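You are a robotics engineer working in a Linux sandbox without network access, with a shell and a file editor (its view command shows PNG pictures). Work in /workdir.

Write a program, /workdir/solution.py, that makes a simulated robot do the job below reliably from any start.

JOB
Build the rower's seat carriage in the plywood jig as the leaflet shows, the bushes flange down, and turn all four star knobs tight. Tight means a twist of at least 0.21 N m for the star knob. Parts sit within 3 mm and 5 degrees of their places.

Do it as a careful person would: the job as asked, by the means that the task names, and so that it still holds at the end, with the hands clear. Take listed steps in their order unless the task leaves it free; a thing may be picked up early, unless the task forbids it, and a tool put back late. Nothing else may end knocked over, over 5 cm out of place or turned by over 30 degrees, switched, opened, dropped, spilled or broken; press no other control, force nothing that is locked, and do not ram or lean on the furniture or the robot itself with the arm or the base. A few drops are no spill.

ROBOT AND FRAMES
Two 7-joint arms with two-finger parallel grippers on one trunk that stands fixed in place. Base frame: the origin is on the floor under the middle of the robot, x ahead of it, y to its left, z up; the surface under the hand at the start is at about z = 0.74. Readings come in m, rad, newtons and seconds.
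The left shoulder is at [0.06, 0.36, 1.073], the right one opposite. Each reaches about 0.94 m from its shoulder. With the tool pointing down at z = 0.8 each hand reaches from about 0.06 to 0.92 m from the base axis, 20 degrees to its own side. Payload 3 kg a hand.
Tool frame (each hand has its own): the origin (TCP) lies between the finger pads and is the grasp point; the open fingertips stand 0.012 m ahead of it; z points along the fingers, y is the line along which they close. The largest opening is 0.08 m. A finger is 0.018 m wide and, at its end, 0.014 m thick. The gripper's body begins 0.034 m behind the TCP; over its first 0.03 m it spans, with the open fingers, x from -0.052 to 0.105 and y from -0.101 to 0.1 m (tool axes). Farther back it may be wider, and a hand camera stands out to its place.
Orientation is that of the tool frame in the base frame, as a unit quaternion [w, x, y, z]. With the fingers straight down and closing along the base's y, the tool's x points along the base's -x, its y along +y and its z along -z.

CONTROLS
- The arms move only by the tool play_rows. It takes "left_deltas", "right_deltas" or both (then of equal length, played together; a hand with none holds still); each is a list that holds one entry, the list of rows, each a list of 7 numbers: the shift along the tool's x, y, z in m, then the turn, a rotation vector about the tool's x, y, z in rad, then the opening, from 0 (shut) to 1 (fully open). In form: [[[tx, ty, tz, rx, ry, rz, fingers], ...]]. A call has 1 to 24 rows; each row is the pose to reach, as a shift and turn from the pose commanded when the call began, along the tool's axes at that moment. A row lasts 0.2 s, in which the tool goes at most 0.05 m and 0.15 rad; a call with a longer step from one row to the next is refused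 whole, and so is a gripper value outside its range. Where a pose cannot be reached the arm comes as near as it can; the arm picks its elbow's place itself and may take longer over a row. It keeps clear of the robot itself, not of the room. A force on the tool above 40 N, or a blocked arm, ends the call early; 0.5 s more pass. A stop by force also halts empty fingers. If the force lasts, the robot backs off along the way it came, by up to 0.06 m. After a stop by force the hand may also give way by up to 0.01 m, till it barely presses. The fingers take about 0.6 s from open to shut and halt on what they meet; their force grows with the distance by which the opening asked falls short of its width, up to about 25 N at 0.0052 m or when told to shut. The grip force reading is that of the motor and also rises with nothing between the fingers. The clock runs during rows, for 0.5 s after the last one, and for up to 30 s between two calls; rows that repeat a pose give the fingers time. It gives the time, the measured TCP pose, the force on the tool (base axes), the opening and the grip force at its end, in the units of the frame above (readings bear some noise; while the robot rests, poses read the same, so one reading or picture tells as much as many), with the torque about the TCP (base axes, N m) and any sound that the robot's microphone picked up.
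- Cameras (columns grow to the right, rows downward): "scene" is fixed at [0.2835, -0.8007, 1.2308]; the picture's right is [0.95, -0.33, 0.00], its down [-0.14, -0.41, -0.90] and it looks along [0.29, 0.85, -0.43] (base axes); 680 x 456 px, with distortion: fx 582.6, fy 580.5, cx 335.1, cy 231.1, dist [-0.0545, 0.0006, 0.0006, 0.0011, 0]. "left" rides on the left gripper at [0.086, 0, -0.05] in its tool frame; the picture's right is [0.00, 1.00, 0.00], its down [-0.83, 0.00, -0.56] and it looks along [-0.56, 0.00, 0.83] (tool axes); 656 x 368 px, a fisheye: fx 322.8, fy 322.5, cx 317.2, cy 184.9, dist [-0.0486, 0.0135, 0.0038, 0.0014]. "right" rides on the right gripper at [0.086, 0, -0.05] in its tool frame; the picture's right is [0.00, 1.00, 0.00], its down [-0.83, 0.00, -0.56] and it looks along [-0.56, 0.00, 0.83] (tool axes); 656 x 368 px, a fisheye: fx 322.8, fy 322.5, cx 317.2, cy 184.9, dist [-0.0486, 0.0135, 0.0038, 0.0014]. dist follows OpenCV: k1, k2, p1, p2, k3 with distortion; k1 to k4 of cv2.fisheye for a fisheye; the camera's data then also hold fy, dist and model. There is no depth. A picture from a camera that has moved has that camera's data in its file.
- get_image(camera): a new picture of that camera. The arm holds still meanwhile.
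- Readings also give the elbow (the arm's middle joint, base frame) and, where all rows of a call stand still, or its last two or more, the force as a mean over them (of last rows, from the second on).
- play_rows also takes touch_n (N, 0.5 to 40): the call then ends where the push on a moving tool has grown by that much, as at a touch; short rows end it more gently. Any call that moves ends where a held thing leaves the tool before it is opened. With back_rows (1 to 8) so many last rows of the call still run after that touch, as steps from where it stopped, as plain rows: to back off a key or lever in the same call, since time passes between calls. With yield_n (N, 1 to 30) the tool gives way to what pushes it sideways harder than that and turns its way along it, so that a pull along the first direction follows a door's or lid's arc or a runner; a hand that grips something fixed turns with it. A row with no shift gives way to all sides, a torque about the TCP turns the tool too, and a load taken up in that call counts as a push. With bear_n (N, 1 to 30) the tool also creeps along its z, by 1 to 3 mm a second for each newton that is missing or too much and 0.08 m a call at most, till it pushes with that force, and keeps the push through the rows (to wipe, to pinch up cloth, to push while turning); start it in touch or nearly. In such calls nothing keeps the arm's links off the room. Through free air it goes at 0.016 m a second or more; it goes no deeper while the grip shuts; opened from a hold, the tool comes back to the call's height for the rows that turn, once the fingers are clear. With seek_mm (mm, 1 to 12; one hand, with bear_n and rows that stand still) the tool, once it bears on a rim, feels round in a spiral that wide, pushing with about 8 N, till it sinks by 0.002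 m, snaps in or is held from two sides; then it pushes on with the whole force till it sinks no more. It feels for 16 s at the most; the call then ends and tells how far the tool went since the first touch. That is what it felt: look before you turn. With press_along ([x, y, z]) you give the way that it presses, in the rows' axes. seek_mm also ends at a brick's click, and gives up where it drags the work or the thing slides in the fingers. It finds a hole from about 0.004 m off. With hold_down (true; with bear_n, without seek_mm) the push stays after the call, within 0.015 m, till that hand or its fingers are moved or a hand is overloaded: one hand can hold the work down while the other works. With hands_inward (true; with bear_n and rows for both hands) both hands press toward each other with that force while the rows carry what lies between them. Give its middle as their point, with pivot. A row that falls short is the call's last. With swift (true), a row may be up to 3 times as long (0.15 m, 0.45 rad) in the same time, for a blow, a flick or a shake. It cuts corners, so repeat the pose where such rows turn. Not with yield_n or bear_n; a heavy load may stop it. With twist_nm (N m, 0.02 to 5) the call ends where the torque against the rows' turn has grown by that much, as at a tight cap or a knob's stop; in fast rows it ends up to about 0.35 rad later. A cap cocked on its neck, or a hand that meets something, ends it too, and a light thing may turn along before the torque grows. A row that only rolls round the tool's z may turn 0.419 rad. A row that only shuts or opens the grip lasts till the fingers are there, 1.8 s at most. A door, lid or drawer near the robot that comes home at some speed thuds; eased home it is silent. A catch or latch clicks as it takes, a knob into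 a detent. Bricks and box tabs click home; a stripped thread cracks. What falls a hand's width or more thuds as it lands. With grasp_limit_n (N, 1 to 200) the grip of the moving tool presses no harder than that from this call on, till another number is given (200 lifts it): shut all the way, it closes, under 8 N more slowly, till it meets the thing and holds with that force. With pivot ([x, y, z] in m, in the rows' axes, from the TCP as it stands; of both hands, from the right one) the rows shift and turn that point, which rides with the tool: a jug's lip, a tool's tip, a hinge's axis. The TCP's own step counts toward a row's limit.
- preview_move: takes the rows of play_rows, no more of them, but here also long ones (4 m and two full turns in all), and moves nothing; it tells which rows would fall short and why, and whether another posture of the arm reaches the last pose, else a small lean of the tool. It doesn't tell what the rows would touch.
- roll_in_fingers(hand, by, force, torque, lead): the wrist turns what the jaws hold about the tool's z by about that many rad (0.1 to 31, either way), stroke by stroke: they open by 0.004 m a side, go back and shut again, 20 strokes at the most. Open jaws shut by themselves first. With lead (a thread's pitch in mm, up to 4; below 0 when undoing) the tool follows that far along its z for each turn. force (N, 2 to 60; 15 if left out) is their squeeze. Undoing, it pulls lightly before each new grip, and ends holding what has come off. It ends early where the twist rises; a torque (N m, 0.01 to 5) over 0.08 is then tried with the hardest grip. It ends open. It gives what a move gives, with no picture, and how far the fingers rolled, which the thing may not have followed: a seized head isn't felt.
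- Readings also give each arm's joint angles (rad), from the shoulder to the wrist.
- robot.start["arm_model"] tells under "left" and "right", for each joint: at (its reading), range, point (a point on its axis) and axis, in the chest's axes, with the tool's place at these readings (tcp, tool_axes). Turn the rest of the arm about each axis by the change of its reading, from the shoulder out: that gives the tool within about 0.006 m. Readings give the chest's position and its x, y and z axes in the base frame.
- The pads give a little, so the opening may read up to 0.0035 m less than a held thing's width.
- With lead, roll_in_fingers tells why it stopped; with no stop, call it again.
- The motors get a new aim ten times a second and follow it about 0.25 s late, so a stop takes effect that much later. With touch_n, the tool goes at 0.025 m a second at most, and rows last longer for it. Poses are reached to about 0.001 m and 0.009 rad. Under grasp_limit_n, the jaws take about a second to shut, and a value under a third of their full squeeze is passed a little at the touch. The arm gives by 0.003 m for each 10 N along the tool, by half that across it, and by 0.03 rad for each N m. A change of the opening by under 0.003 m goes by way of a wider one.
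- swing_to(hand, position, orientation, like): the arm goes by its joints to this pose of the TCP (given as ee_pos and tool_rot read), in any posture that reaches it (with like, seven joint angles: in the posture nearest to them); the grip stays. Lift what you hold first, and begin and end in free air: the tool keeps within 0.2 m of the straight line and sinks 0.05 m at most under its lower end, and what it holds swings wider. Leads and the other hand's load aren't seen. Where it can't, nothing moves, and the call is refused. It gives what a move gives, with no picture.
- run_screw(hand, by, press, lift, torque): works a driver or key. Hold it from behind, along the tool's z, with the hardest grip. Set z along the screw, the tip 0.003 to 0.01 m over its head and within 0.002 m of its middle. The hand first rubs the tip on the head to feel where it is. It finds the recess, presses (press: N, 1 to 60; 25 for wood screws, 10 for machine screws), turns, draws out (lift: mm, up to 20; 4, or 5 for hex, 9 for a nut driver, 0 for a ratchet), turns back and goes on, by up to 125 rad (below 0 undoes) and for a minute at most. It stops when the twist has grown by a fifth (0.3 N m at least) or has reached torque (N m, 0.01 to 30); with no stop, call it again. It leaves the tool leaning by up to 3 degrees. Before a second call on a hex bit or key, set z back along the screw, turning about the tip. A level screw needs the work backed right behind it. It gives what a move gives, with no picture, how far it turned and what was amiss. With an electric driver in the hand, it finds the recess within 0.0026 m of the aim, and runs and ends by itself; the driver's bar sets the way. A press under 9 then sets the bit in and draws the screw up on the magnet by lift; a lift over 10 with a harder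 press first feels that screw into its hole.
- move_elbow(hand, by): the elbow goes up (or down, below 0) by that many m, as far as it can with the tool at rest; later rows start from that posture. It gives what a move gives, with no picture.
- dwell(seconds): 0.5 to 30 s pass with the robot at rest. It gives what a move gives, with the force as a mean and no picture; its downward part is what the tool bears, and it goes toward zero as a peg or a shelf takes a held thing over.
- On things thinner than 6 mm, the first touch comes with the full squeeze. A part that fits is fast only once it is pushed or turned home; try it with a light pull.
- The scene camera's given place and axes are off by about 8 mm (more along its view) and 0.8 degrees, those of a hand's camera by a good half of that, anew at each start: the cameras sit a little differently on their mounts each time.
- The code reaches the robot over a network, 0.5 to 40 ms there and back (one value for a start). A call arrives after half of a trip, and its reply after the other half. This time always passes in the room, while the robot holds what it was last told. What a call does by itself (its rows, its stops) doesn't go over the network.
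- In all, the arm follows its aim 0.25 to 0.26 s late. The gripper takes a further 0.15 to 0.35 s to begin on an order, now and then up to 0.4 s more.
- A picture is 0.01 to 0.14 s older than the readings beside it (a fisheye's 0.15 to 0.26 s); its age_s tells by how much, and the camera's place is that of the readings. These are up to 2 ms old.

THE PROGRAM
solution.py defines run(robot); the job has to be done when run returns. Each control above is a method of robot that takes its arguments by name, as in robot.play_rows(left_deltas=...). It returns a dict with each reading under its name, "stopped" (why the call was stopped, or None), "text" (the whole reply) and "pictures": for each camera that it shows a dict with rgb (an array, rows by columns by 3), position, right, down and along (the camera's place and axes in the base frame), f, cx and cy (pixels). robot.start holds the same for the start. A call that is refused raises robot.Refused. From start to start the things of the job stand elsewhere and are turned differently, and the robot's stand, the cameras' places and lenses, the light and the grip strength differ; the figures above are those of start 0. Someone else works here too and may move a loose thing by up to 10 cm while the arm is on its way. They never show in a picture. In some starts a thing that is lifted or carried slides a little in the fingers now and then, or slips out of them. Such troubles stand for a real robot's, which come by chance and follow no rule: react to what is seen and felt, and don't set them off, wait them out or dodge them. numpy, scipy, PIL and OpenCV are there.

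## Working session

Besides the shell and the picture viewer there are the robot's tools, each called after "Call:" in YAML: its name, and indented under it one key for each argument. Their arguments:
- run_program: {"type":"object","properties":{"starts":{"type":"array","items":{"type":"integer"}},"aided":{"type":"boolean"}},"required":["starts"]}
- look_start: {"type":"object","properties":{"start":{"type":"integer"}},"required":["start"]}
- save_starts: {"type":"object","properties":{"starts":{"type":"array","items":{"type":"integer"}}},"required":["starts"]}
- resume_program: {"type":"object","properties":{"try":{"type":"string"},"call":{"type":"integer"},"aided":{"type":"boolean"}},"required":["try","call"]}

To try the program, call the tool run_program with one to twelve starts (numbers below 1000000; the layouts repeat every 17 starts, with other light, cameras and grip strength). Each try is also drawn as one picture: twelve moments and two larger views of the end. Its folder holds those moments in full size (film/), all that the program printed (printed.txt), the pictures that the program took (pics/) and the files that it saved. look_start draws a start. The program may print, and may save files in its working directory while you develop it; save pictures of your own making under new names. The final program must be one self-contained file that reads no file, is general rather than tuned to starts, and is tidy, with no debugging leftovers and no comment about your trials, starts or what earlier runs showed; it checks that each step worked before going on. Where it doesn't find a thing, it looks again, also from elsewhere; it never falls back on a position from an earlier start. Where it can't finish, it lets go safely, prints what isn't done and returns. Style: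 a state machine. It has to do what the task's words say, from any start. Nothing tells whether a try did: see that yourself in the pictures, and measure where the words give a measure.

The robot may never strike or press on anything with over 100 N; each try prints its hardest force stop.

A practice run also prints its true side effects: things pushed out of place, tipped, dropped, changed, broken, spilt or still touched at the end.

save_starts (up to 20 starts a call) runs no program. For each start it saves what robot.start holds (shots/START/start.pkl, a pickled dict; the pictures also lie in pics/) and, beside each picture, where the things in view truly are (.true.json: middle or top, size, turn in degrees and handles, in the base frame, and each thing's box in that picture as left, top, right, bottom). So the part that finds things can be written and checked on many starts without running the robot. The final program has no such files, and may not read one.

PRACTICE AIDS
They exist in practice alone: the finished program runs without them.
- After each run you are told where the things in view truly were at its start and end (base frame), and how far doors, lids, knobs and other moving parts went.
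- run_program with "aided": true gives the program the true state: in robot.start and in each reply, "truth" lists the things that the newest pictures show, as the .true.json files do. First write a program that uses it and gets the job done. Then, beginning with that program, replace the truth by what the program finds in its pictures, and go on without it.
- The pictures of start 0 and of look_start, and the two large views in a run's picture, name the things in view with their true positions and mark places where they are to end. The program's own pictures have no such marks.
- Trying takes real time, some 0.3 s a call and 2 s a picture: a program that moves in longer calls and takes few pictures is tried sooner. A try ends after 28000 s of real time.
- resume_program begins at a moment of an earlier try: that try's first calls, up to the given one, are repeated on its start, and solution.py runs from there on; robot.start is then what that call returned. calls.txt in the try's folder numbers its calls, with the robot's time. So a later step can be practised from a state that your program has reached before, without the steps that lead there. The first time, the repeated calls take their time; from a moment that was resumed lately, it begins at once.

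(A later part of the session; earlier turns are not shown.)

View /workdir/pics/a.png

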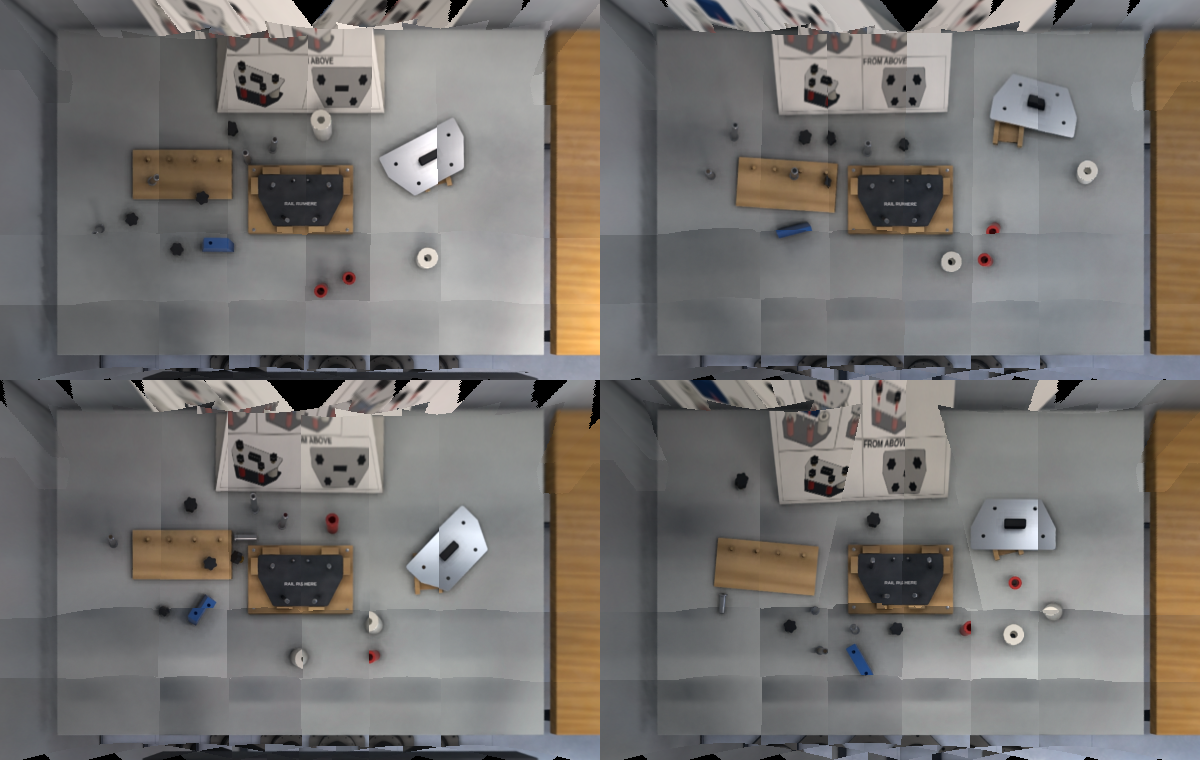

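View /workdir/pics/b.png

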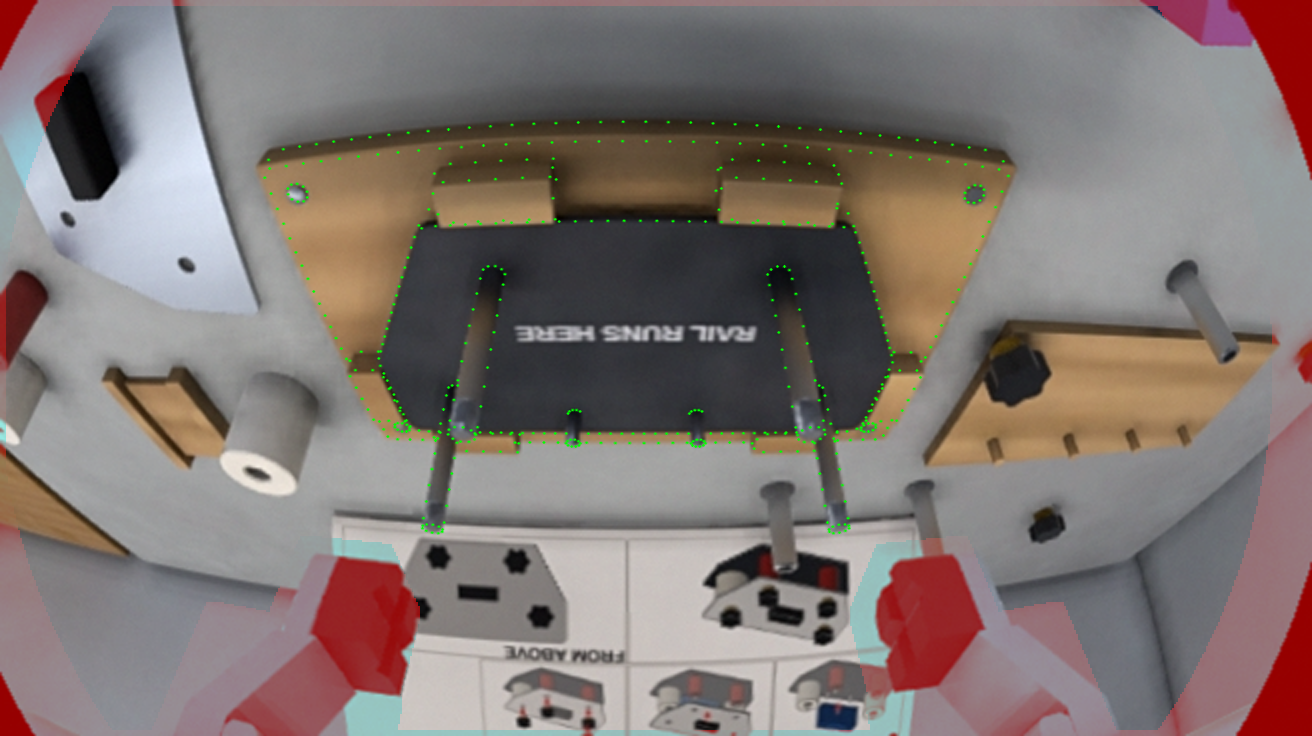

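```bash
cd /workdir; ls; ls src dev runs; wc -l src/*; cat src/m0_head.py src/m1_geometry.py
```

```text
dev
pics
runs
shots
show.py
solution.py
src
start0
dev:
allsrc.py
ba0.py
ba1.py
ba2.py
base0.py
base1.py
build.py
cal0.pkl
cal1.pkl
cala.pkl
calb.pkl
calc.pkl
collect.py
mont.py
t1.py
util.py
v0.py

runs:
002_start0
003_start0
004_start0
005_start0
006_start0
007_start0
008_start1
008_start2
008_start5
008_start7

src:
m0_head.py
m1_geometry.py
m2_things.py
m3_vision.py
m4_arm.py
   24 src/m0_head.py
  208 src/m1_geometry.py
  140 src/m2_things.py
  218 src/m3_vision.py
   71 src/m4_arm.py
  661 total
"""Builds the rower's seat carriage in its jig.

The hand cameras are calibrated on the jig, and every thing on the table is found by matching
the edges of its model in several pictures. A state machine then takes the parts in the
leaflet's order: it picks each one, sets it up again first if it lies badly, mounts it and
checks the result. Lengths are in metres and angles in radians, in the robot's base frame.
"""
from dataclasses import dataclass, field
from functools import cached_property, lru_cache
from itertools import product

import cv2
import numpy as np
from scipy.spatial.transform import Rotation

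TABLE_Z = 0.74
HANDS = ("left", "right")
SIDE = {"left": 1, "right": -1}
X, Y, Z = np.eye(3)
DOWN = np.diag([-1.0, 1.0, -1.0])


class Trouble(Exception):
    """A step did not work; the state machine decides how to go on."""
# ---------------------------------------------------------------------------------------------
# Geometry

def turn(vector):
    """The rotation matrix of a rotation vector."""
    return cv2.Rodrigues(np.asarray(vector, float))[0]


def turn_vector(matrix):
    return Rotation.from_matrix(matrix).as_rotvec()


def unit(vectors):
    return vectors / (np.linalg.norm(vectors, axis=-1, keepdims=True) + 1e-12)


def wrap(angle, middle=0.0):
    return (angle - middle + np.pi) % (2 * np.pi) - np.pi + middle


def swing(a, b):
    """The shortest rotation vector that takes the direction a to b."""
    axis = np.cross(a, b)
    return unit(axis) * np.arctan2(np.linalg.norm(axis), np.dot(a, b))


def angle_between(a, b):
    return np.arccos(np.clip(np.dot(a, b), -1, 1))


@dataclass(frozen=True, eq=False)
class Pose:
    p: np.ndarray
    R: np.ndarray = field(default_factory=lambda: np.eye(3))

    def __matmul__(self, other):
        return Pose(self.apply(other.p), self.R @ other.R)

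    def inverse(self):
        return Pose(-self.R.T @ self.p, self.R.T)

    def apply(self, points):
        return points @ self.R.T + self.p

    def local(self, points):
        return (points - self.p) @ self.R

    def moved(self, shift):
        return Pose(self.p + shift, self.R)

    def turned(self, vector, about):
        rotation = turn(vector)
        return Pose(about + rotation @ (self.p - about), rotation @ self.R)

    def backed(self, distance):
        """The pose drawn back along its own z."""
        return self.moved(-distance * self.R[:, 2])


def tool_down(yaw=0.0, pitch=0.0):
    """A tool orientation with the fingers down; a positive pitch raises the camera's side."""
    return turn(yaw * Z) @ turn(pitch * Y) @ DOWN


def circle(radius, x=0.0, y=0.0, corners=40):
    angles = np.arange(corners) * 2 * np.pi / corners
    return np.column_stack([x + radius * np.cos(angles), y + radius * np.sin(angles)])


def rectangle(x0, x1, y0, y1):
    return np.array([[x0, y0], [x1, y0], [x1, y1], [x0, y1]])


def rounded(outline, radius):
    """A convex outline with its corners rounded."""
    points = []
    for before, corner, after in zip(np.roll(outline, 1, 0), outline, np.roll(outline, -1, 0)):
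        a, b = unit(before - corner), unit(after - corner)
        half = angle_between(a, b) / 2
        centre = corner + unit(a + b) * radius / np.sin(half)
        angles = np.arctan2(a[0], -a[1]) + np.linspace(0, np.pi - 2 * half, 5)
        points += list(centre + radius * np.column_stack([np.cos(angles), np.sin(angles)]))
    return np.array(points)


def walk(outline, spacing):
    """Evenly spread points on an anticlockwise outline, with their outward normals."""
    sides = np.roll(outline, -1, 0) - outline
    lengths = np.linalg.norm(sides, axis=1)
    ends = np.cumsum(lengths)
    count = max(10, int(ends[-1] / spacing))
    way = (np.arange(count) + 0.5) * ends[-1] / count
    side = np.searchsorted(ends, way)
    along = unit(sides)[side]
    points = outline[side] + along * (way - ends[side] + lengths[side])[:, None]
    return np.pad(points, ((0, 0), (0, 1))), np.cross(np.pad(along, ((0, 0), (0, 1))), Z)


class Solid:
    """A prism along z over an outline, with bevelled rims and through holes if given.

    Its edges are rows of point, tangent, the normals of the two faces that meet there, and the
    weight that the edge has when both faces are in view. Distances and shadows use its hull.
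    """

    def __init__(self, outline, z0, z1, bevel=0.0, holes=(), spacing=0.003):
        self.z0, self.z1 = z0, z1
        hull = cv2.convexHull(outline.astype(np.float32))[:, 0].astype(float)
        sides = unit(np.roll(hull, -1, 0) - hull)
        self.normals = sides[::1 + len(hull) // 21, ::-1] * [1, -1]
        self.offsets = (hull @ self.normals.T).max(0)
        self.corners = np.array([[*point, z] for point in outline[::1 + len(outline) // 21]
                                 for z in (z0, z1)])
        rows = []
        points, out = walk(outline, spacing)
        for z, up in ((z0, -Z), (z1, Z)):
            along = np.cross(Z, out)
            if bevel:
                slope = unit(out + up)
                rows.append((points + z * Z - bevel * out, along, up, slope, 0.5))
                rows.append((points + z * Z - bevel * up, along, slope, out, 0.0))
            else:
                rows.append((points + z * Z, along, up, out, 0.5))
            for hole in holes:
                rim, across = walk(hole, min(spacing, 0.003))
                rows.append((rim + z * Z, np.cross(Z, across), up, up, 1.0))
        faces = np.cross(np.pad(unit(np.roll(outline, -1, 0) - outline), ((0, 0), (0, 1))), Z)
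        before = np.roll(faces, 1, 0)
        sharp = 0.5 * ((faces * before).sum(1, keepdims=True) < 0.5)
        count = int((z1 - z0) / spacing)
        for z in z0 + (np.arange(count) + 0.5) * (z1 - z0) / max(count, 1):
            rows.append((np.pad(outline, ((0, 0), (0, 1))) + z * Z, Z, before, faces, sharp))
        self.edges = np.vstack([
            np.hstack([np.broadcast_to(part, (len(row[0]), 3 if i < 4 else 1))
                       for i, part in enumerate(row)]) for row in rows])

    def distance(self, points):
        side = (points[:, :2] @ self.normals.T - self.offsets).max(1)
        end = np.maximum(self.z0 - points[:, 2], points[:, 2] - self.z1)
        return (np.hypot(np.maximum(side, 0), np.maximum(end, 0))
                + np.minimum(np.maximum(side, end), 0))

    def hides(self, points, eye, shrink):
        """Which of the points the solid, made smaller all round, hides from the eye."""
        rays = eye - points
        slope = np.hstack([rays[:, :2] @ self.normals.T, rays[:, 2:], -rays[:, 2:]]) + 1e-12
        room = np.hstack([self.offsets - points[:, :2] @ self.normals.T,
                          self.z1 - points[:, 2:], points[:, 2:] - self.z0]) - shrink
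        way = room / slope
        enter = np.where(slope < 0, way, 0).max(1, initial=0)
        return enter < np.where(slope > 0, way, 1).min(1, initial=1)


class Shape:
    """A rigid body made of solids."""

    def __init__(self, *solids, marks=()):
        self.solids = solids
        self.corners = np.vstack([solid.corners for solid in solids])
        self.middle = (self.corners.min(0) + self.corners.max(0)) / 2
        self.radius = np.linalg.norm(self.corners - self.middle, axis=1).max()
        self.edges = np.vstack([solid.edges for solid in solids] + list(marks))
        cells = np.unique(np.round(self.edges[:, :3] / 0.005), axis=0, return_index=True)[1]
        self.skin = np.vstack([self.corners, self.edges[cells, :3]])

    def distance(self, points):
        return np.min([solid.distance(points) for solid in self.solids], axis=0)

    def hides(self, points, eye, shrink):
        return np.any([solid.hides(points, eye, shrink) for solid in self.solids], axis=0)

    def edges_seen(self, eye):
        """Points, tangents and weights of the edges that show from the eye."""
        rays = eye - self.edges[:, :3]
        first = np.einsum("ij,ij->i", rays, self.edges[:, 6:9]) > 0
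        second = np.einsum("ij,ij->i", rays, self.edges[:, 9:12]) > 0
        weights = (first != second) + (first & second) * self.edges[:, 12]
        shown = np.flatnonzero(weights)
        if len(self.solids) > 1:
            shown = shown[~self.hides(self.edges[shown, :3], eye, 0.0006)]
        return self.edges[shown, :3], self.edges[shown, 3:6], weights[shown]


@dataclass(eq=False)
class Body:
    """A shape at a pose."""
    shape: Shape
    pose: Pose

    @property
    def middle(self):
        return self.pose.apply(self.shape.middle)

    def distance(self, points):
        return self.shape.distance(self.pose.local(points))

    def gap(self, other, enough=0.03):
        """The distance to another body; beyond what is enough, just that."""
        gap = enough
        for a, b in ((self, other), (other, self)):
            if b.distance(a.middle[None])[0] > a.shape.radius + enough:
                return enough
        for a, b in ((self, other), (other, self)):
            points = a.pose.apply(a.shape.skin)
            points = points[np.linalg.norm(points - b.middle, axis=1) < b.shape.radius + enough]
            if len(points):
                gap = min(gap, b.distance(points).min())
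        return gap
```

```bash
cd /workdir; cat src/m2_things.py src/m3_vision.py
```

```text
# ---------------------------------------------------------------------------------------------
# The things of the job. A frame's origin is in the middle of the underside, with z up; the
# plates' x points to their wide side.

PLATE_OUTLINE = rounded(np.array([[-0.06, -0.07], [0.008, -0.105], [0.06, -0.105], [0.06, 0.105],
                                  [0.008, 0.105], [-0.06, 0.07]]), 0.006)
WIDE_STUDS = ((0.028, 0.075), (0.028, -0.075))
NARROW_STUDS = ((-0.038, 0.048), (-0.038, -0.048))
STUDS = WIDE_STUDS + NARROW_STUDS
DOWELS = ((0.044, 0.026), (0.044, -0.026))
PLATE_TOP, STUD_TOP, DOWEL_TOP = 0.022, 0.0855, 0.037
BUSH_HEIGHT, FLANGE, COVER_THICKNESS = 0.052, 0.002, 0.004
THREAD_PITCH = 0.00125


def star():
    angles = np.arange(48) * np.pi / 24
    radii = 0.0144 + 0.0016 * np.cos(6 * angles)
    return np.column_stack([radii * np.cos(angles), radii * np.sin(angles)])


def jig_shape():
    stops = [(0.061, 0.077, 0.056, 0.095), (-0.077, -0.061, 0.025, 0.062),
             (0.014, 0.052, 0.106, 0.122)]
    screws = [circle(0.004, 0.0007 + 0.072 * a, 0.116 * b) for a, b in product((-1, 1), repeat=2)]
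    return Shape(
        Solid(rectangle(-0.083, 0.084, -0.127, 0.127), 0, 0.012, holes=screws, spacing=0.007),
        Solid(PLATE_OUTLINE, 0.012, PLATE_TOP, spacing=0.005),
        *[Solid(rectangle(x0, x1, *sorted((side * y0, side * y1))), 0.012, PLATE_TOP, spacing=0.008)
          for x0, x1, y0, y1 in stops for side in (-1, 1)],
        *[Solid(circle(0.004, *at, corners=16), PLATE_TOP, STUD_TOP, spacing=0.007) for at in STUDS],
        *[Solid(circle(0.003, *at, corners=8), PLATE_TOP, DOWEL_TOP, spacing=0.02) for at in DOWELS])


def roller_shape(radius):
    return Shape(Solid(circle(radius), 0, 0.0488, bevel=0.0012, holes=[circle(0.0075)]))


@lru_cache(maxsize=None)
def hand_shape(opening_mm):
    """Fingers, gripper body and camera in the tool's frame."""
    half = opening_mm / 2000
    fingers = [Solid(rectangle(-width, width, *sorted((side * half, side * (half + depth)))), z0, z1)
               for side in (-1, 1)
               for width, depth, z0, z1 in ((0.009, 0.015, -0.006, 0.012), (0.011, 0.026, -0.036, -0.006))]
    return Shape(*fingers,
                 Solid(rectangle(-0.052, 0.04, -0.101, 0.101), -0.11, -0.034, spacing=0.008),
                 Solid(rectangle(0.04, 0.105, -0.02, 0.02), -0.10, -0.034, spacing=0.006))


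@dataclass(frozen=True)
class Rest:
    """A way to lie on a level surface: a turn from upright, and the yaw after which it repeats."""
    name: str
    tip: tuple
    period: float


@dataclass(frozen=True, eq=False)
class Kind:
    """What a thing looks like: its shape, the paint seen at its swatch and how it can lie."""
    name: str
    count: int
    shape: Shape
    paint: str
    swatch: np.ndarray
    rests: tuple
    coarse: bool = False

    def resting(self, rest, yaw, spot):
        """The pose in a rest, with the shape's middle over a spot on the supporting surface."""
        R = turn(yaw * Z) @ turn(rest.tip)
        offset = -(R @ self.shape.middle)
        offset[2] = -(self.shape.corners @ R[2]).min()
        return Pose(spot + offset, R)


def axis_swatch(z0, z1):
    return np.linspace(z0 * Z, z1 * Z, 4)


def flat_swatch(half_x, half_y, z, x=0.0):
    return np.array([[x + a * half_x, b * half_y, z] for a, b in product((-1, 0, 1), repeat=2)])


def upright(period):
    return Rest("upright", (0, 0, 0), period)


FULL, HALF, QUARTER = 2 * np.pi, np.pi, np.pi / 2
ROLLER_RESTS = (upright(0), Rest("lying", (0, QUARTER, 0), HALF))

JIG = Kind("jig", 1, jig_shape(), "black", flat_swatch(0.04, 0.06, PLATE_TOP, 0.008),
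           (upright(FULL),), coarse=True)
LEAFLET = Kind("leaflet", 1,
               Shape(Solid(np.array([[-0.093, 0], [0.1, 0], [0.062, 0.265]]), -0.21, 0.21, spacing=0.012)),
               "any", np.array([[0, 0.1, 0]]), (Rest("upright", (QUARTER, 0, 0), FULL),), coarse=True)
PEG_BOARD = Kind("peg board", 1,
                 Shape(Solid(rectangle(-0.06, 0.06, -0.125, 0.125), 0, 0.009, spacing=0.008),
                       *[Solid(circle(0.0035, 0.04, y, 8), 0.009, 0.024, spacing=0.005)
                         for y in (-0.075, -0.025, 0.025, 0.075)]),
                 "wood", flat_swatch(0.04, 0.1, 0.009), (upright(FULL),), coarse=True)
PLATE_REST = Kind("plate rest", 1,
                  Shape(Solid(rectangle(-0.04, 0.04, -0.026, 0.026), 0, 0.004, spacing=0.005),
                        *[Solid(rectangle(-0.05, 0.05, y, y + 0.01), 0, 0.012, spacing=0.005)
                          for y in (-0.036, 0.026)]),
                  "wood", flat_swatch(0.03, 0.028, 0.008), (upright(HALF),), coarse=True)
BUSH = Kind("bush", 4,
            Shape(Solid(circle(0.007), 0, BUSH_HEIGHT, holes=[circle(0.0045)]),
                  Solid(circle(0.011), 0, FLANGE)),
            "grey", axis_swatch(0.01, 0.045),
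            (upright(0), Rest("lying", (0, QUARTER + 0.08, 0), FULL), Rest("inverted", (0, HALF, 0), 0)))
LARGE_ROLLER = Kind("large roller", 2, roller_shape(0.022), "grey", axis_swatch(0.01, 0.035), ROLLER_RESTS)
SMALL_ROLLER = Kind("small roller", 2, roller_shape(0.014), "red", axis_swatch(0.005, 0.035), ROLLER_RESTS)
BLOCK = Kind("seat block", 1,
             Shape(Solid(rectangle(-0.011, 0.011, -0.04, 0.04), 0, 0.051,
                         holes=[circle(0.0035, 0, y) for _, y in DOWELS], spacing=0.004)),
             "blue", flat_swatch(0.004, 0.025, 0.025),
             (upright(HALF), Rest("lying", (0, QUARTER, 0), HALF), Rest("on end", (QUARTER, 0, 0), HALF)))
COVER = Kind("cover plate", 1,
             Shape(Solid(PLATE_OUTLINE, 0, COVER_THICKNESS, holes=[circle(0.0047, *at) for at in STUDS],
                         spacing=0.007),
                   Solid(rounded(rectangle(-0.0065, 0.0115, -0.024, 0.024), 0.003), COVER_THICKNESS, 0.022,
                         spacing=0.004)),
             "black", flat_swatch(0.002, 0.015, 0.015, 0.0025), (upright(FULL),), coarse=True)
KNOB = Kind("star knob", 4, Shape(Solid(star(), 0.01, 0.022), Solid(circle(0.009), 0, 0.01)),
            "black", flat_swatch(0.005, 0.005, 0.017),
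            (upright(FULL / 6), Rest("tipped", (0.9, 0, 0), FULL), Rest("lying", (QUARTER, 0, 0), FULL),
             Rest("inverted", (HALF, 0, 0), FULL / 6)))


@dataclass(eq=False)
class Thing(Body):
    """A thing on the table, as last seen."""
    kind: Kind = None
    score: float = 0.0

    @classmethod
    def of(cls, kind, pose):
        return cls(kind.shape, pose, kind)
# ---------------------------------------------------------------------------------------------
# Seeing

CAMERA_MOUNT = Pose(np.array([0.086, 0.0, -0.05]), turn(-0.5934 * Y) @ turn(QUARTER * Z))


class Camera:
    """A hand camera: how it sits on its mount, and which colour it gives the grey table."""

    def __init__(self):
        self.error = Pose(np.zeros(3))
        self.greys = []

    def grey(self, rgb):
        if len(self.greys) < 5:
            pixels = rgb[8:280:4, 60:-60:4].reshape(-1, 3)
            brightness = pixels.mean(1)
            plain = np.ptp(pixels, axis=1) < 0.25 * brightness
            plain &= brightness > 0.6 * np.median(brightness)
            self.greys.append(np.median(pixels[plain] if plain.sum() > 100 else pixels, axis=0))
        return np.median(self.greys, axis=0).astype(np.float32)


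class View:
    """One picture of a hand camera, with the maps that the matching reads."""

    def __init__(self, picture, camera, tcp, opening):
        self.camera = camera
        axes = np.array([picture["right"], picture["down"], picture["along"]]).T
        axes = Rotation.from_matrix(axes).as_matrix()
        self.tool = Pose(tcp, axes @ CAMERA_MOUNT.R.T)
        self.hand = Body(hand_shape(round(opening * 1000)), self.tool)
        self.focal = np.array([picture["f"], picture["fy"]])
        self.centre = np.array([picture["cx"], picture["cy"]])
        self.distortion = np.array(picture["dist"])
        rgb = picture["rgb"].astype(np.float32)
        self.colour = cv2.GaussianBlur(rgb / camera.grey(rgb), (0, 0), 0.7)

    @property
    def pose(self):
        return self.tool @ CAMERA_MOUNT @ self.camera.error

    def project(self, points, pose=None):
        local = (pose or self.pose).local(points)
        across = np.hypot(local[..., 0], local[..., 1]) + 1e-12
        angle = np.minimum(np.arctan2(across, local[..., 2]), 1.4)
        square, k = angle * angle, self.distortion
        bent = angle * (1 + square * (k[0] + square * (k[1] + square * (k[2] + square * k[3]))))
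        return local[..., :2] * (bent / across)[..., None] * self.focal + self.centre

    def linearise(self, points):
        """Pixels of the points, and how they move with each axis of the base frame."""
        pixels = self.project(points + 1e-4 * np.vstack([np.zeros(3), np.eye(3)])[:, None])
        return pixels[0], (pixels[1:] - pixels[0]).transpose(1, 2, 0) * 1e4

    @staticmethod
    def read(image, pixels):
        columns = np.clip(pixels[..., 0] + 0.5, 0, image.shape[1] - 1).astype(np.intp)
        rows = np.clip(pixels[..., 1] + 0.5, 0, image.shape[0] - 1).astype(np.intp)
        return image[rows, columns]

    @cached_property
    def usable(self):
        """The pixels inside the lens's circle and off the fingers."""
        mask = np.zeros(self.colour.shape[:2], np.uint8)
        cv2.circle(mask, tuple(map(int, self.centre)), int(1.0 * self.focal[0]), 1, -1)
        for finger in self.hand.shape.solids[:4]:
            pixels = self.project(self.tool.apply(finger.corners)).astype(np.int32)
            cv2.fillConvexPoly(mask, cv2.convexHull(pixels), 0)
        return cv2.erode(mask, np.ones((7, 7), np.uint8), borderValue=0) > 0

    @cached_property
    def grain(self):
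        """Each pixel's edge direction as a complex number of twice its angle, 1 long if sharp."""
        dx, dy = (cv2.Sobel(self.colour, -1, a, 1 - a, scale=0.125) for a in (1, 0))
        xx, yy, xy = (cv2.GaussianBlur(product.mean(2), (0, 0), 0.7)
                      for product in (dx * dx, dy * dy, dx * dy))
        floor = 0.012 ** 2 + 3 * np.median(xx + yy)
        return ((xx - yy + 2j * xy) / (xx + yy + floor) * self.usable).astype(np.complex64)

    @cached_property
    def coarse_grain(self):
        wide = cv2.GaussianBlur(self.grain.real, (0, 0), 3) + 1j * cv2.GaussianBlur(self.grain.imag, (0, 0), 3)
        return wide / np.maximum(np.abs(wide), 0.4)

    @cached_property
    def paints(self):
        red, green, blue = np.moveaxis(self.colour + 0.03, 2, 0)
        level = (red + green + blue) / 3
        paints = {"red": (red > 1.7 * green) & (red > 1.5 * blue),
                  "blue": (blue > 1.7 * red) & (blue > 0.25),
                  "black": (level < 0.46) & (red < 1.35 * blue) & (blue < 1.6 * red),
                  "any": level > 0}
        paints["wood"] = (red > 1.5 * blue) & ~paints["red"]
        paints["grey"] = (level > 0.3) & ~(paints["wood"] | paints["red"] | paints["blue"])
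        return paints

    @cached_property
    def busy(self):
        """The pixels near an edge."""
        return cv2.dilate((np.abs(self.grain) > 0.5).astype(np.uint8), np.ones((13, 13), np.uint8)) > 0

    def hidden(self, points, bodies):
        """Which points lie behind one of the bodies."""
        eye = self.pose.p
        hidden = np.zeros(len(points), bool)
        rays = unit(points - eye)
        for body in bodies:
            offset = body.middle - eye
            near = np.flatnonzero(offset @ offset - (rays @ offset) ** 2 < (body.shape.radius + 0.002) ** 2)
            if len(near):
                hidden[near] |= body.shape.hides(body.pose.local(points[near]), body.pose.local(eye), 0.0005)
        return hidden

    def outline(self, body, others=()):
        """The body's edges as this view should show them, or None if too little shows."""
        points, tangents, weights = body.shape.edges_seen(body.pose.local(self.pose.p))
        points, tangents = body.pose.apply(points), tangents @ body.pose.R.T
        pixels, slopes = self.linearise(points)
        along = np.einsum("nij,nj->ni", slopes, tangents)
        weights = weights * np.linalg.norm(along, axis=1) / np.linalg.norm(slopes, axis=(1, 2))
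        shown = self.read(self.usable, pixels) & ~self.hidden(points, others)
        share = weights[shown].sum() / (weights.sum() + 1e-9)
        if share < 0.3:
            return None
        return Outline(points[shown], pixels[shown], slopes[shown], unit(along[shown, ::-1] * [1, -1]),
                       weights[shown] / weights[shown].sum(), share)

    def edge_offsets(self, outline, reach):
        """For each point of an outline, the way in pixels to the edge across it, and its strength."""
        steps = np.arange(-reach - 1, reach + 1.1, 0.5)
        pixels = (outline.pixels[:, None] + steps[:, None] * outline.normals[:, None]).astype(np.float32)
        profile = cv2.remap(self.colour, pixels[..., 0], pixels[..., 1], cv2.INTER_LINEAR)
        slope = np.sqrt(((profile[:, 2:] - profile[:, :-2]) ** 2).mean(2))
        before, here, after = slope[:, :-2], slope[:, 1:-1], slope[:, 2:]
        strength = here ** 2 / (here ** 2 + 0.02 ** 2) * ((here >= before) & (here > after))
        best = (strength * here ** 0.3 * np.exp(-0.5 * (steps[2:-2] / (0.7 * reach)) ** 2)).argmax(1)
        before, here, after, strength = (a[np.arange(len(best)), best] for a in (before, here, after, strength))
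        fraction = np.clip((before - after) / (2 * np.minimum(before - 2 * here + after, -1e-9)), -0.5, 0.5)
        return steps[2:-2][best] + 0.5 * fraction, strength


@dataclass
class Outline:
    points: np.ndarray
    pixels: np.ndarray
    slopes: np.ndarray
    normals: np.ndarray
    weights: np.ndarray
    share: float

    def agreement(self, grain, shifts):
        """How well the picture's edges follow the outline, for each shift of the body."""
        pixels = self.pixels + np.einsum("nij,sj->sni", self.slopes, shifts, optimize=True)
        expected = self.weights * (self.normals[:, 0] - 1j * self.normals[:, 1]) ** 2
        return (View.read(grain, pixels) @ expected).real


def match(thing, views, others=(), shifts=np.zeros((1, 3)), coarse=False):
    """A score up to 1 for the thing at each shift from its pose, by its edges and its paint."""
    total, weight = np.zeros(len(shifts)), 0.0
    swatch = thing.pose.apply(thing.kind.swatch)
    for view in views:
        outline = view.outline(thing, others)
        if outline is None:
            continue
        edges = outline.agreement(view.coarse_grain if coarse else view.grain, shifts)
        shown = view.read(view.usable, view.project(swatch)) & ~view.hidden(swatch, others)
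        if shown.any():
            paint = view.read(view.paints[thing.kind.paint], view.project(swatch[shown] + shifts[:, None]))
            edges = edges * np.minimum(1, 0.2 + 1.2 * paint.mean(1))
        total += outline.share ** 2 * edges
        weight += outline.share ** 2
    return total / max(weight, 0.4)


def fit(body, views, freedom, others=(), reaches=(5, 3, 2, 1.5), axes=np.eye(3), camera=None):
    """Moves the body, and the camera on its mount if given, till the edges meet the pictures'.

    The freedom is how far the body is expected to be off: three shifts and three turns about its
    middle, along the axes.
    """
    stiffness = np.diag(1 / np.r_[freedom, np.repeat([0.005, 0.01], 3) if camera else np.full(6, 1e-9)] ** 2)
    moved = np.zeros(12)
    for reach in reaches:
        rows, offsets, weights = [], [], []
        for view in views:
            outline = view.outline(body, others)
            if outline is None:
                continue
            offset, strength = view.edge_offsets(outline, reach)
            pull = np.einsum("ni,nij->nj", outline.normals, outline.slopes)
            eye = view.pose
            rows.append(np.hstack([pull @ axes, np.cross(outline.points - body.middle, pull) @ axes,
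                                   -pull @ eye.R, -np.cross(outline.points - eye.p, pull) @ eye.R]))
            offsets.append(offset)
            weights.append(strength * outline.weights * len(offset))
        if not rows:
            return
        rows, offsets, weights = np.vstack(rows), np.concatenate(offsets), np.concatenate(weights)
        step = np.zeros(12)
        for scale in (reach, 0.5 * reach, 0.3 * reach, 0.3 * reach):
            robust = weights / (1 + ((offsets - rows @ step) / scale) ** 2) ** 2
            step = np.linalg.solve(rows.T @ (rows * robust[:, None]) + stiffness,
                                   rows.T @ (robust * offsets) - stiffness @ moved)
        moved += step
        body.pose = body.pose.turned(axes @ step[3:6], body.middle).moved(axes @ step[:3])
        if camera:
            camera.error = camera.error @ Pose(step[6:9], turn(step[9:]))


def best_views(views, point, count):
    """The views that show the point from nearest by."""
    def remoteness(view):
        pixel = view.project(point)
        off_centre = np.linalg.norm((pixel - view.centre) / view.focal)
        return np.linalg.norm(view.pose.p - point) * (1 + 0.4 * off_centre ** 2)
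    return sorted((view for view in views if view.read(view.usable, view.project(point))), key=remoteness)[:count]
```

```bash
cd /workdir; cat src/m4_arm.py dev/collect.py dev/util.py dev/t1.py dev/build.py
```

```text
# ---------------------------------------------------------------------------------------------
# Arms

class Kinematics:
    """One arm's chain of joints, to tell beforehand what it can reach and where its links go."""

    STRETCHED = 0.60
    MARGIN = 0.08

    def __init__(self, model, chest, side):
        self.side = side
        self.zero = np.array(model["at"])
        self.axes = unit(np.array(model["axis"])) @ chest.R.T
        self.points = chest.apply(np.array(model["point"]))
        self.tool = chest @ Pose(np.array(model["tcp"]), np.array(model["tool_axes"]).T)
        self.low, self.high = np.array(model["range"]).T + [[self.MARGIN], [-self.MARGIN]]
        self.low[3] = self.STRETCHED

    def forward(self, angles):
        """The tool's pose, and a point on each joint's axis with that axis."""
        R, p = np.eye(3), np.zeros(3)
        points, axes = np.empty((7, 3)), np.empty((7, 3))
        for i, change in enumerate(angles - self.zero):
            points[i], axes[i] = R @ self.points[i] + p, R @ self.axes[i]
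            R = R @ turn(self.axes[i] * change)
            p = points[i] - R @ self.points[i]
        return Pose(p, R) @ self.tool, points, axes

    def bearing(self, point):
        return np.arctan2(point[1] - self.points[0, 1], point[0] - self.points[0, 0])

    def yaw_and_lean(self, pose):
        """A tool orientation as a yaw, on the wrist's own branch, and a lean from straight down."""
        lean = swing(-Z, pose.R[:, 2])
        level = turn(-lean) @ pose.R @ DOWN
        middle = self.bearing(pose.p) + self.side * (self.low[6] + self.high[6]) / 2
        return wrap(np.arctan2(level[1, 0], level[0, 0]), middle), lean

    def solve(self, pose, angles=None):
        """Joint angles for the pose, from given ones or from the elbow-up posture, or None."""
        if np.linalg.norm(pose.backed(0.207).p - self.points[0]) > 0.81:
            return None
        if angles is None:
            bearing = self.bearing(pose.p)
            wrist = self.side * (self.yaw_and_lean(pose)[0] - bearing)
            angles = np.array([-self.side * bearing, 0.3, 0, 1.8, 0, 1.1, wrist])
        for _ in range(25):
            tool, points, axes = self.forward(angles)
            error = np.r_[pose.p - tool.p, 0.3 * cv2.Rodrigues(pose.R @ tool.R.T)[0].ravel()]
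            if np.linalg.norm(error) < 0.0005:
                return angles if np.all((self.low < angles) & (angles < self.high)) else None
            jacobian = np.vstack([np.cross(axes, tool.p - points).T, 0.3 * axes.T])
            step = jacobian.T @ np.linalg.solve(jacobian @ jacobian.T + 2e-4 * np.eye(6), error)
            angles = angles + step * min(1, 0.5 / np.abs(step).max())
        return None

    def links(self, angles):
        """Centres and radii of balls that hold the elbow, the forearm and the wrist."""
        tool, points, _ = self.forward(angles)
        forearm = np.linspace(points[3], points[5], 6)
        wrist = [(points[5] + points[6]) / 2, tool.backed(0.16).p, tool.backed(0.22).p]
        return np.vstack([forearm, wrist]), np.array([0.085] * 5 + [0.075, 0.06, 0.055, 0.06])

    def line(self, start, goal, step=0.04):
        """Evenly spaced poses from the start (left out) to the goal."""
        (yaw0, lean0), (yaw1, lean1) = self.yaw_and_lean(start), self.yaw_and_lean(goal)
        count = int(max(np.linalg.norm(goal.p - start.p) / step,
                        (abs(yaw1 - yaw0) + np.linalg.norm(lean1 - lean0)) / 0.14)) + 1
        return [Pose(start.p + share * (goal.p - start.p),
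                     turn(lean0 + share * (lean1 - lean0)) @ tool_down(yaw0 + share * (yaw1 - yaw0)))
                for share in np.arange(1, count + 1) / count]
import pickle,time
def run(robot):
    st=robot.start
    chest=Pose(np.array(st['chest position']),np.array(st['chest axes']).T)
    K={h:Kinematics(st['arm_model'][h],chest,SIDE[h]) for h in HANDS}
    S={'last':st}; log=[]
    def pose(h):
        q=S['last'][h+'_tool_rot']; return Pose(np.array(S['last'][h+'_ee_pos']),Rotation.from_quat([*q[1:],q[0]]).as_matrix())
    aim={h:pose(h) for h in HANDS}
    def go(h,goal):
        P=K[h].line(aim[h],goal)
        for i in range(0,len(P),20):
            inv=aim[h].inverse(); rows=[[*map(float,(inv@p).p),*map(float,turn_vector((inv@p).R)),1.0] for p in P[i:i+20]]
            S['last']=robot.play_rows(**{h+'_deltas':[rows]}); aim[h]=P[i:i+20][-1]
            ex=[l for l in S['last']['text'].split('\n') if 'reach' in l or 'stopped' in l]
            if ex: print(h,goal.p,ex); aim[h]=pose(h); return
    def pic(h,name):
        S['last']=robot.dwell(seconds=0.5); r=robot.get_image(camera=h); d=dict(r['pictures'][h]); p=pose(h)
        d.update(name=name,cam=h,tool=(p.p,p.R),opening=S['last'][h+'_opening'],truth=r.get('truth'),q=S['last'][h+'_joint angles']); log.append(d)
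        q=K[h].solve(p)
        return d
    park={h:Pose(np.array([0.36,SIDE[h]*0.36,1.05]),DOWN) for h in HANDS}
    go('right',park['right'])
    for y in(0.15,-0.05):
        go('left',Pose(np.array([0.53,y,1.0]),tool_down(0,0.15))); pic('left','find')
    J=[np.array(t['centre']) for d in log for t in d['truth'] if t['name']=='axle plate'][0]*[1,1,0]
    for h in HANDS:
        sg=SIDE[h]
        for yaw,pitch,dist,off in [(0,0.3,0.21,(0,0)),(0,0,0.21,(-0.02,0.09)),(0,0,0.21,(-0.02,-0.07)),(0,-0.3,0.24,(0,0)),(0.8,0.1,0.21,(-0.02,0.02)),(-0.8,0.1,0.21,(0,0)),(-1.6,0.0,0.21,(0,0)),(-1.6,0.1,0.21,(-0.09,0)),(-2.4,0.3,0.21,(0,0)),(-3.1,0.35,0.21,(0,0))]:
            R=tool_down(sg*yaw,pitch)
            P=Pose(J+[off[0],off[1]*sg,0.765]-R@(np.array([0.086,0,-0.05])+np.array([-0.56,0,0.83])*dist),R)
            if K[h].solve(P) is None: print('skip cal',h,yaw,pitch); continue
            go(h,P); pic(h,'cal')
        go(h,Pose(aim[h].p*[1,1,0]+[-0.05,sg*0.05,0.97],aim[h].R))
        for i,dy in enumerate((0.09,0.27,0.43)):
            for dx in (0.07,-0.10,-0.27)[::1 if i%2==0 else -1]:
                for pitch,back in((0.25,0),(0.1,0.03),(0,0.06),(0,0.1)):
                    P=Pose(J+[dx-back,sg*dy,0.99],tool_down(0,pitch))
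                    if K[h].solve(P) is not None: go(h,P); pic(h,'survey'); break
        go(h,park[h])
    pickle.dump(log,open('log.pkl','wb'))
import sys,pickle,glob,time,os,importlib,numpy as np,cv2
sys.path.insert(0,'/workdir/dev')
from mont import mont
np.set_printoptions(precision=4,suppress=True,linewidth=170)
src=''.join(open(f).read()+'\n\n' for f in sorted(glob.glob('/workdir/src/m*.py')))
open('/workdir/dev/allsrc.py','w').write(src)
from allsrc import *
def loadviews(run):
    L=pickle.load(open(glob.glob(f'/workdir/runs/{run}/log.pkl')[-1],'rb')); cams={h:Camera() for h in HANDS}; vs=[]
    for d in L:
        if d['cam']=='scene': continue
        v=View(d,cams[d['cam']],np.array(d['tool'][0]),d.get('opening',0.08)); v.d=d; v.name=d['name']; vs.append(v)
    return vs,cams
def truth(vs):
    T={}
    for v in vs:
        for t in v.d.get('truth') or []: T[(t['name'],tuple(t['centre']))]=t
    return list(T.values())
def overlay(v,bodies,scale=2,at=None,half=60,gain=1.0):
    im=np.clip(v.d['rgb'][...,::-1]*gain,0,255).astype(np.uint8); o=np.zeros(2)
    if at is not None:
        c=v.project(at).round().astype(int); o=c-half
        im=cv2.getRectSubPix(im,(2*half+1,2*half+1),tuple(map(float,c)))
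    im=cv2.resize(im,None,fx=scale,fy=scale,interpolation=cv2.INTER_CUBIC)
    for b in bodies:
        ol=v.outline(b,[x for x in bodies if x is not b])
        if ol is None: continue
        for p in (ol.pixels-o+0.5)*scale-0.5: cv2.circle(im,tuple((p*16).astype(int)),12 if scale<3 else 18,(0,255,0),-1,cv2.LINE_AA,4)
    return im
def mosaic(vs,z=0.74,x=(0.2,1.15),y=(-0.75,0.8),res=0.0012):
    Xg,Yg=np.meshgrid(np.arange(x[1],x[0],-res),np.arange(y[1],y[0],-res),indexing='ij'); P=np.stack([Xg,Yg,np.full_like(Xg,z)],-1)
    best=np.full(Xg.shape,1e9); out=np.zeros((*Xg.shape,3),np.float32)
    for v in vs:
        uv=v.project(P).astype(np.float32); d=np.linalg.norm(P-v.pose.p,axis=-1)+10*~v.read(v.usable,uv)
        im=cv2.remap(v.colour,uv[...,0],uv[...,1],cv2.INTER_LINEAR); m=(d<best)&(d<5); out[m]=im[m]; best[m]=d[m]
    return np.clip(out*128,0,255).astype(np.uint8)[...,::-1].copy()
from util import *
print(CAMERA_MOUNT.R.T)
ims=[]
for run in ['008_start1','008_start2','008_start5','008_start7']:
    vs,cams=loadviews(run); T=truth(vs)
    J=[np.array(t['centre']) for t in T if t['name']=='axle plate'][0]
    for h in HANDS:
        jig=Thing.of(JIG,Pose(J*[1,1,0]+[0.003,-0.002,0.74]))
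        cv=[v for v in vs if v.name=='cal' and v.camera is cams[h]]; t=time.time()
        fit(jig,cv,[0.01,0.01,0.001,1e-4,1e-4,0.05],reaches=(14,10,6,4,3,2,2,1.5,1.5),camera=cams[h])
        print(run,h,len(cv),jig.pose.p,turn_vector(jig.pose.R),cams[h].error.p*1000,turn_vector(cams[h].error.R)*1000,match(jig,cv),round(time.time()-t,1))
    m=mosaic([v for v in vs if v.name=='survey'],x=(J[0]-0.45,J[0]+0.5),y=(J[1]-0.75,J[1]+0.75),res=0.0025); ims.append(m)
mont(ims,'../pics/a.png',2)
vs,cams=loadviews('005_start0'); C=pickle.load(open('cala.pkl','rb'))
for h in HANDS:
    jig=Thing.of(JIG,Pose(np.array([0.66,0.05,0.74]))); cv=[v for v in vs if v.camera is cams[h]]
    fit(jig,cv,[0.01,0.01,0.001,1e-4,1e-4,0.05],reaches=(14,10,6,4,3,2,2,1.5,1.5),camera=cams[h])
    print(h,jig.pose.p,turn_vector(jig.pose.R),cams[h].error.p*1000,turn_vector(cams[h].error.R)*1000,C[h]*1000)
im=overlay(cv[5],[jig],2,gain=1.4); im[cv2.resize((~cv[5].usable).astype(np.uint8),None,fx=2,fy=2)>0,2]=150
cv2.imwrite('../pics/b.png',im)
import sys,glob
def build(files,out):
    open(out,'w').write('\n\n'.join(open(f).read() for f in files))
if __name__=='__main__':
    build(sys.argv[2:],sys.argv[1])
```

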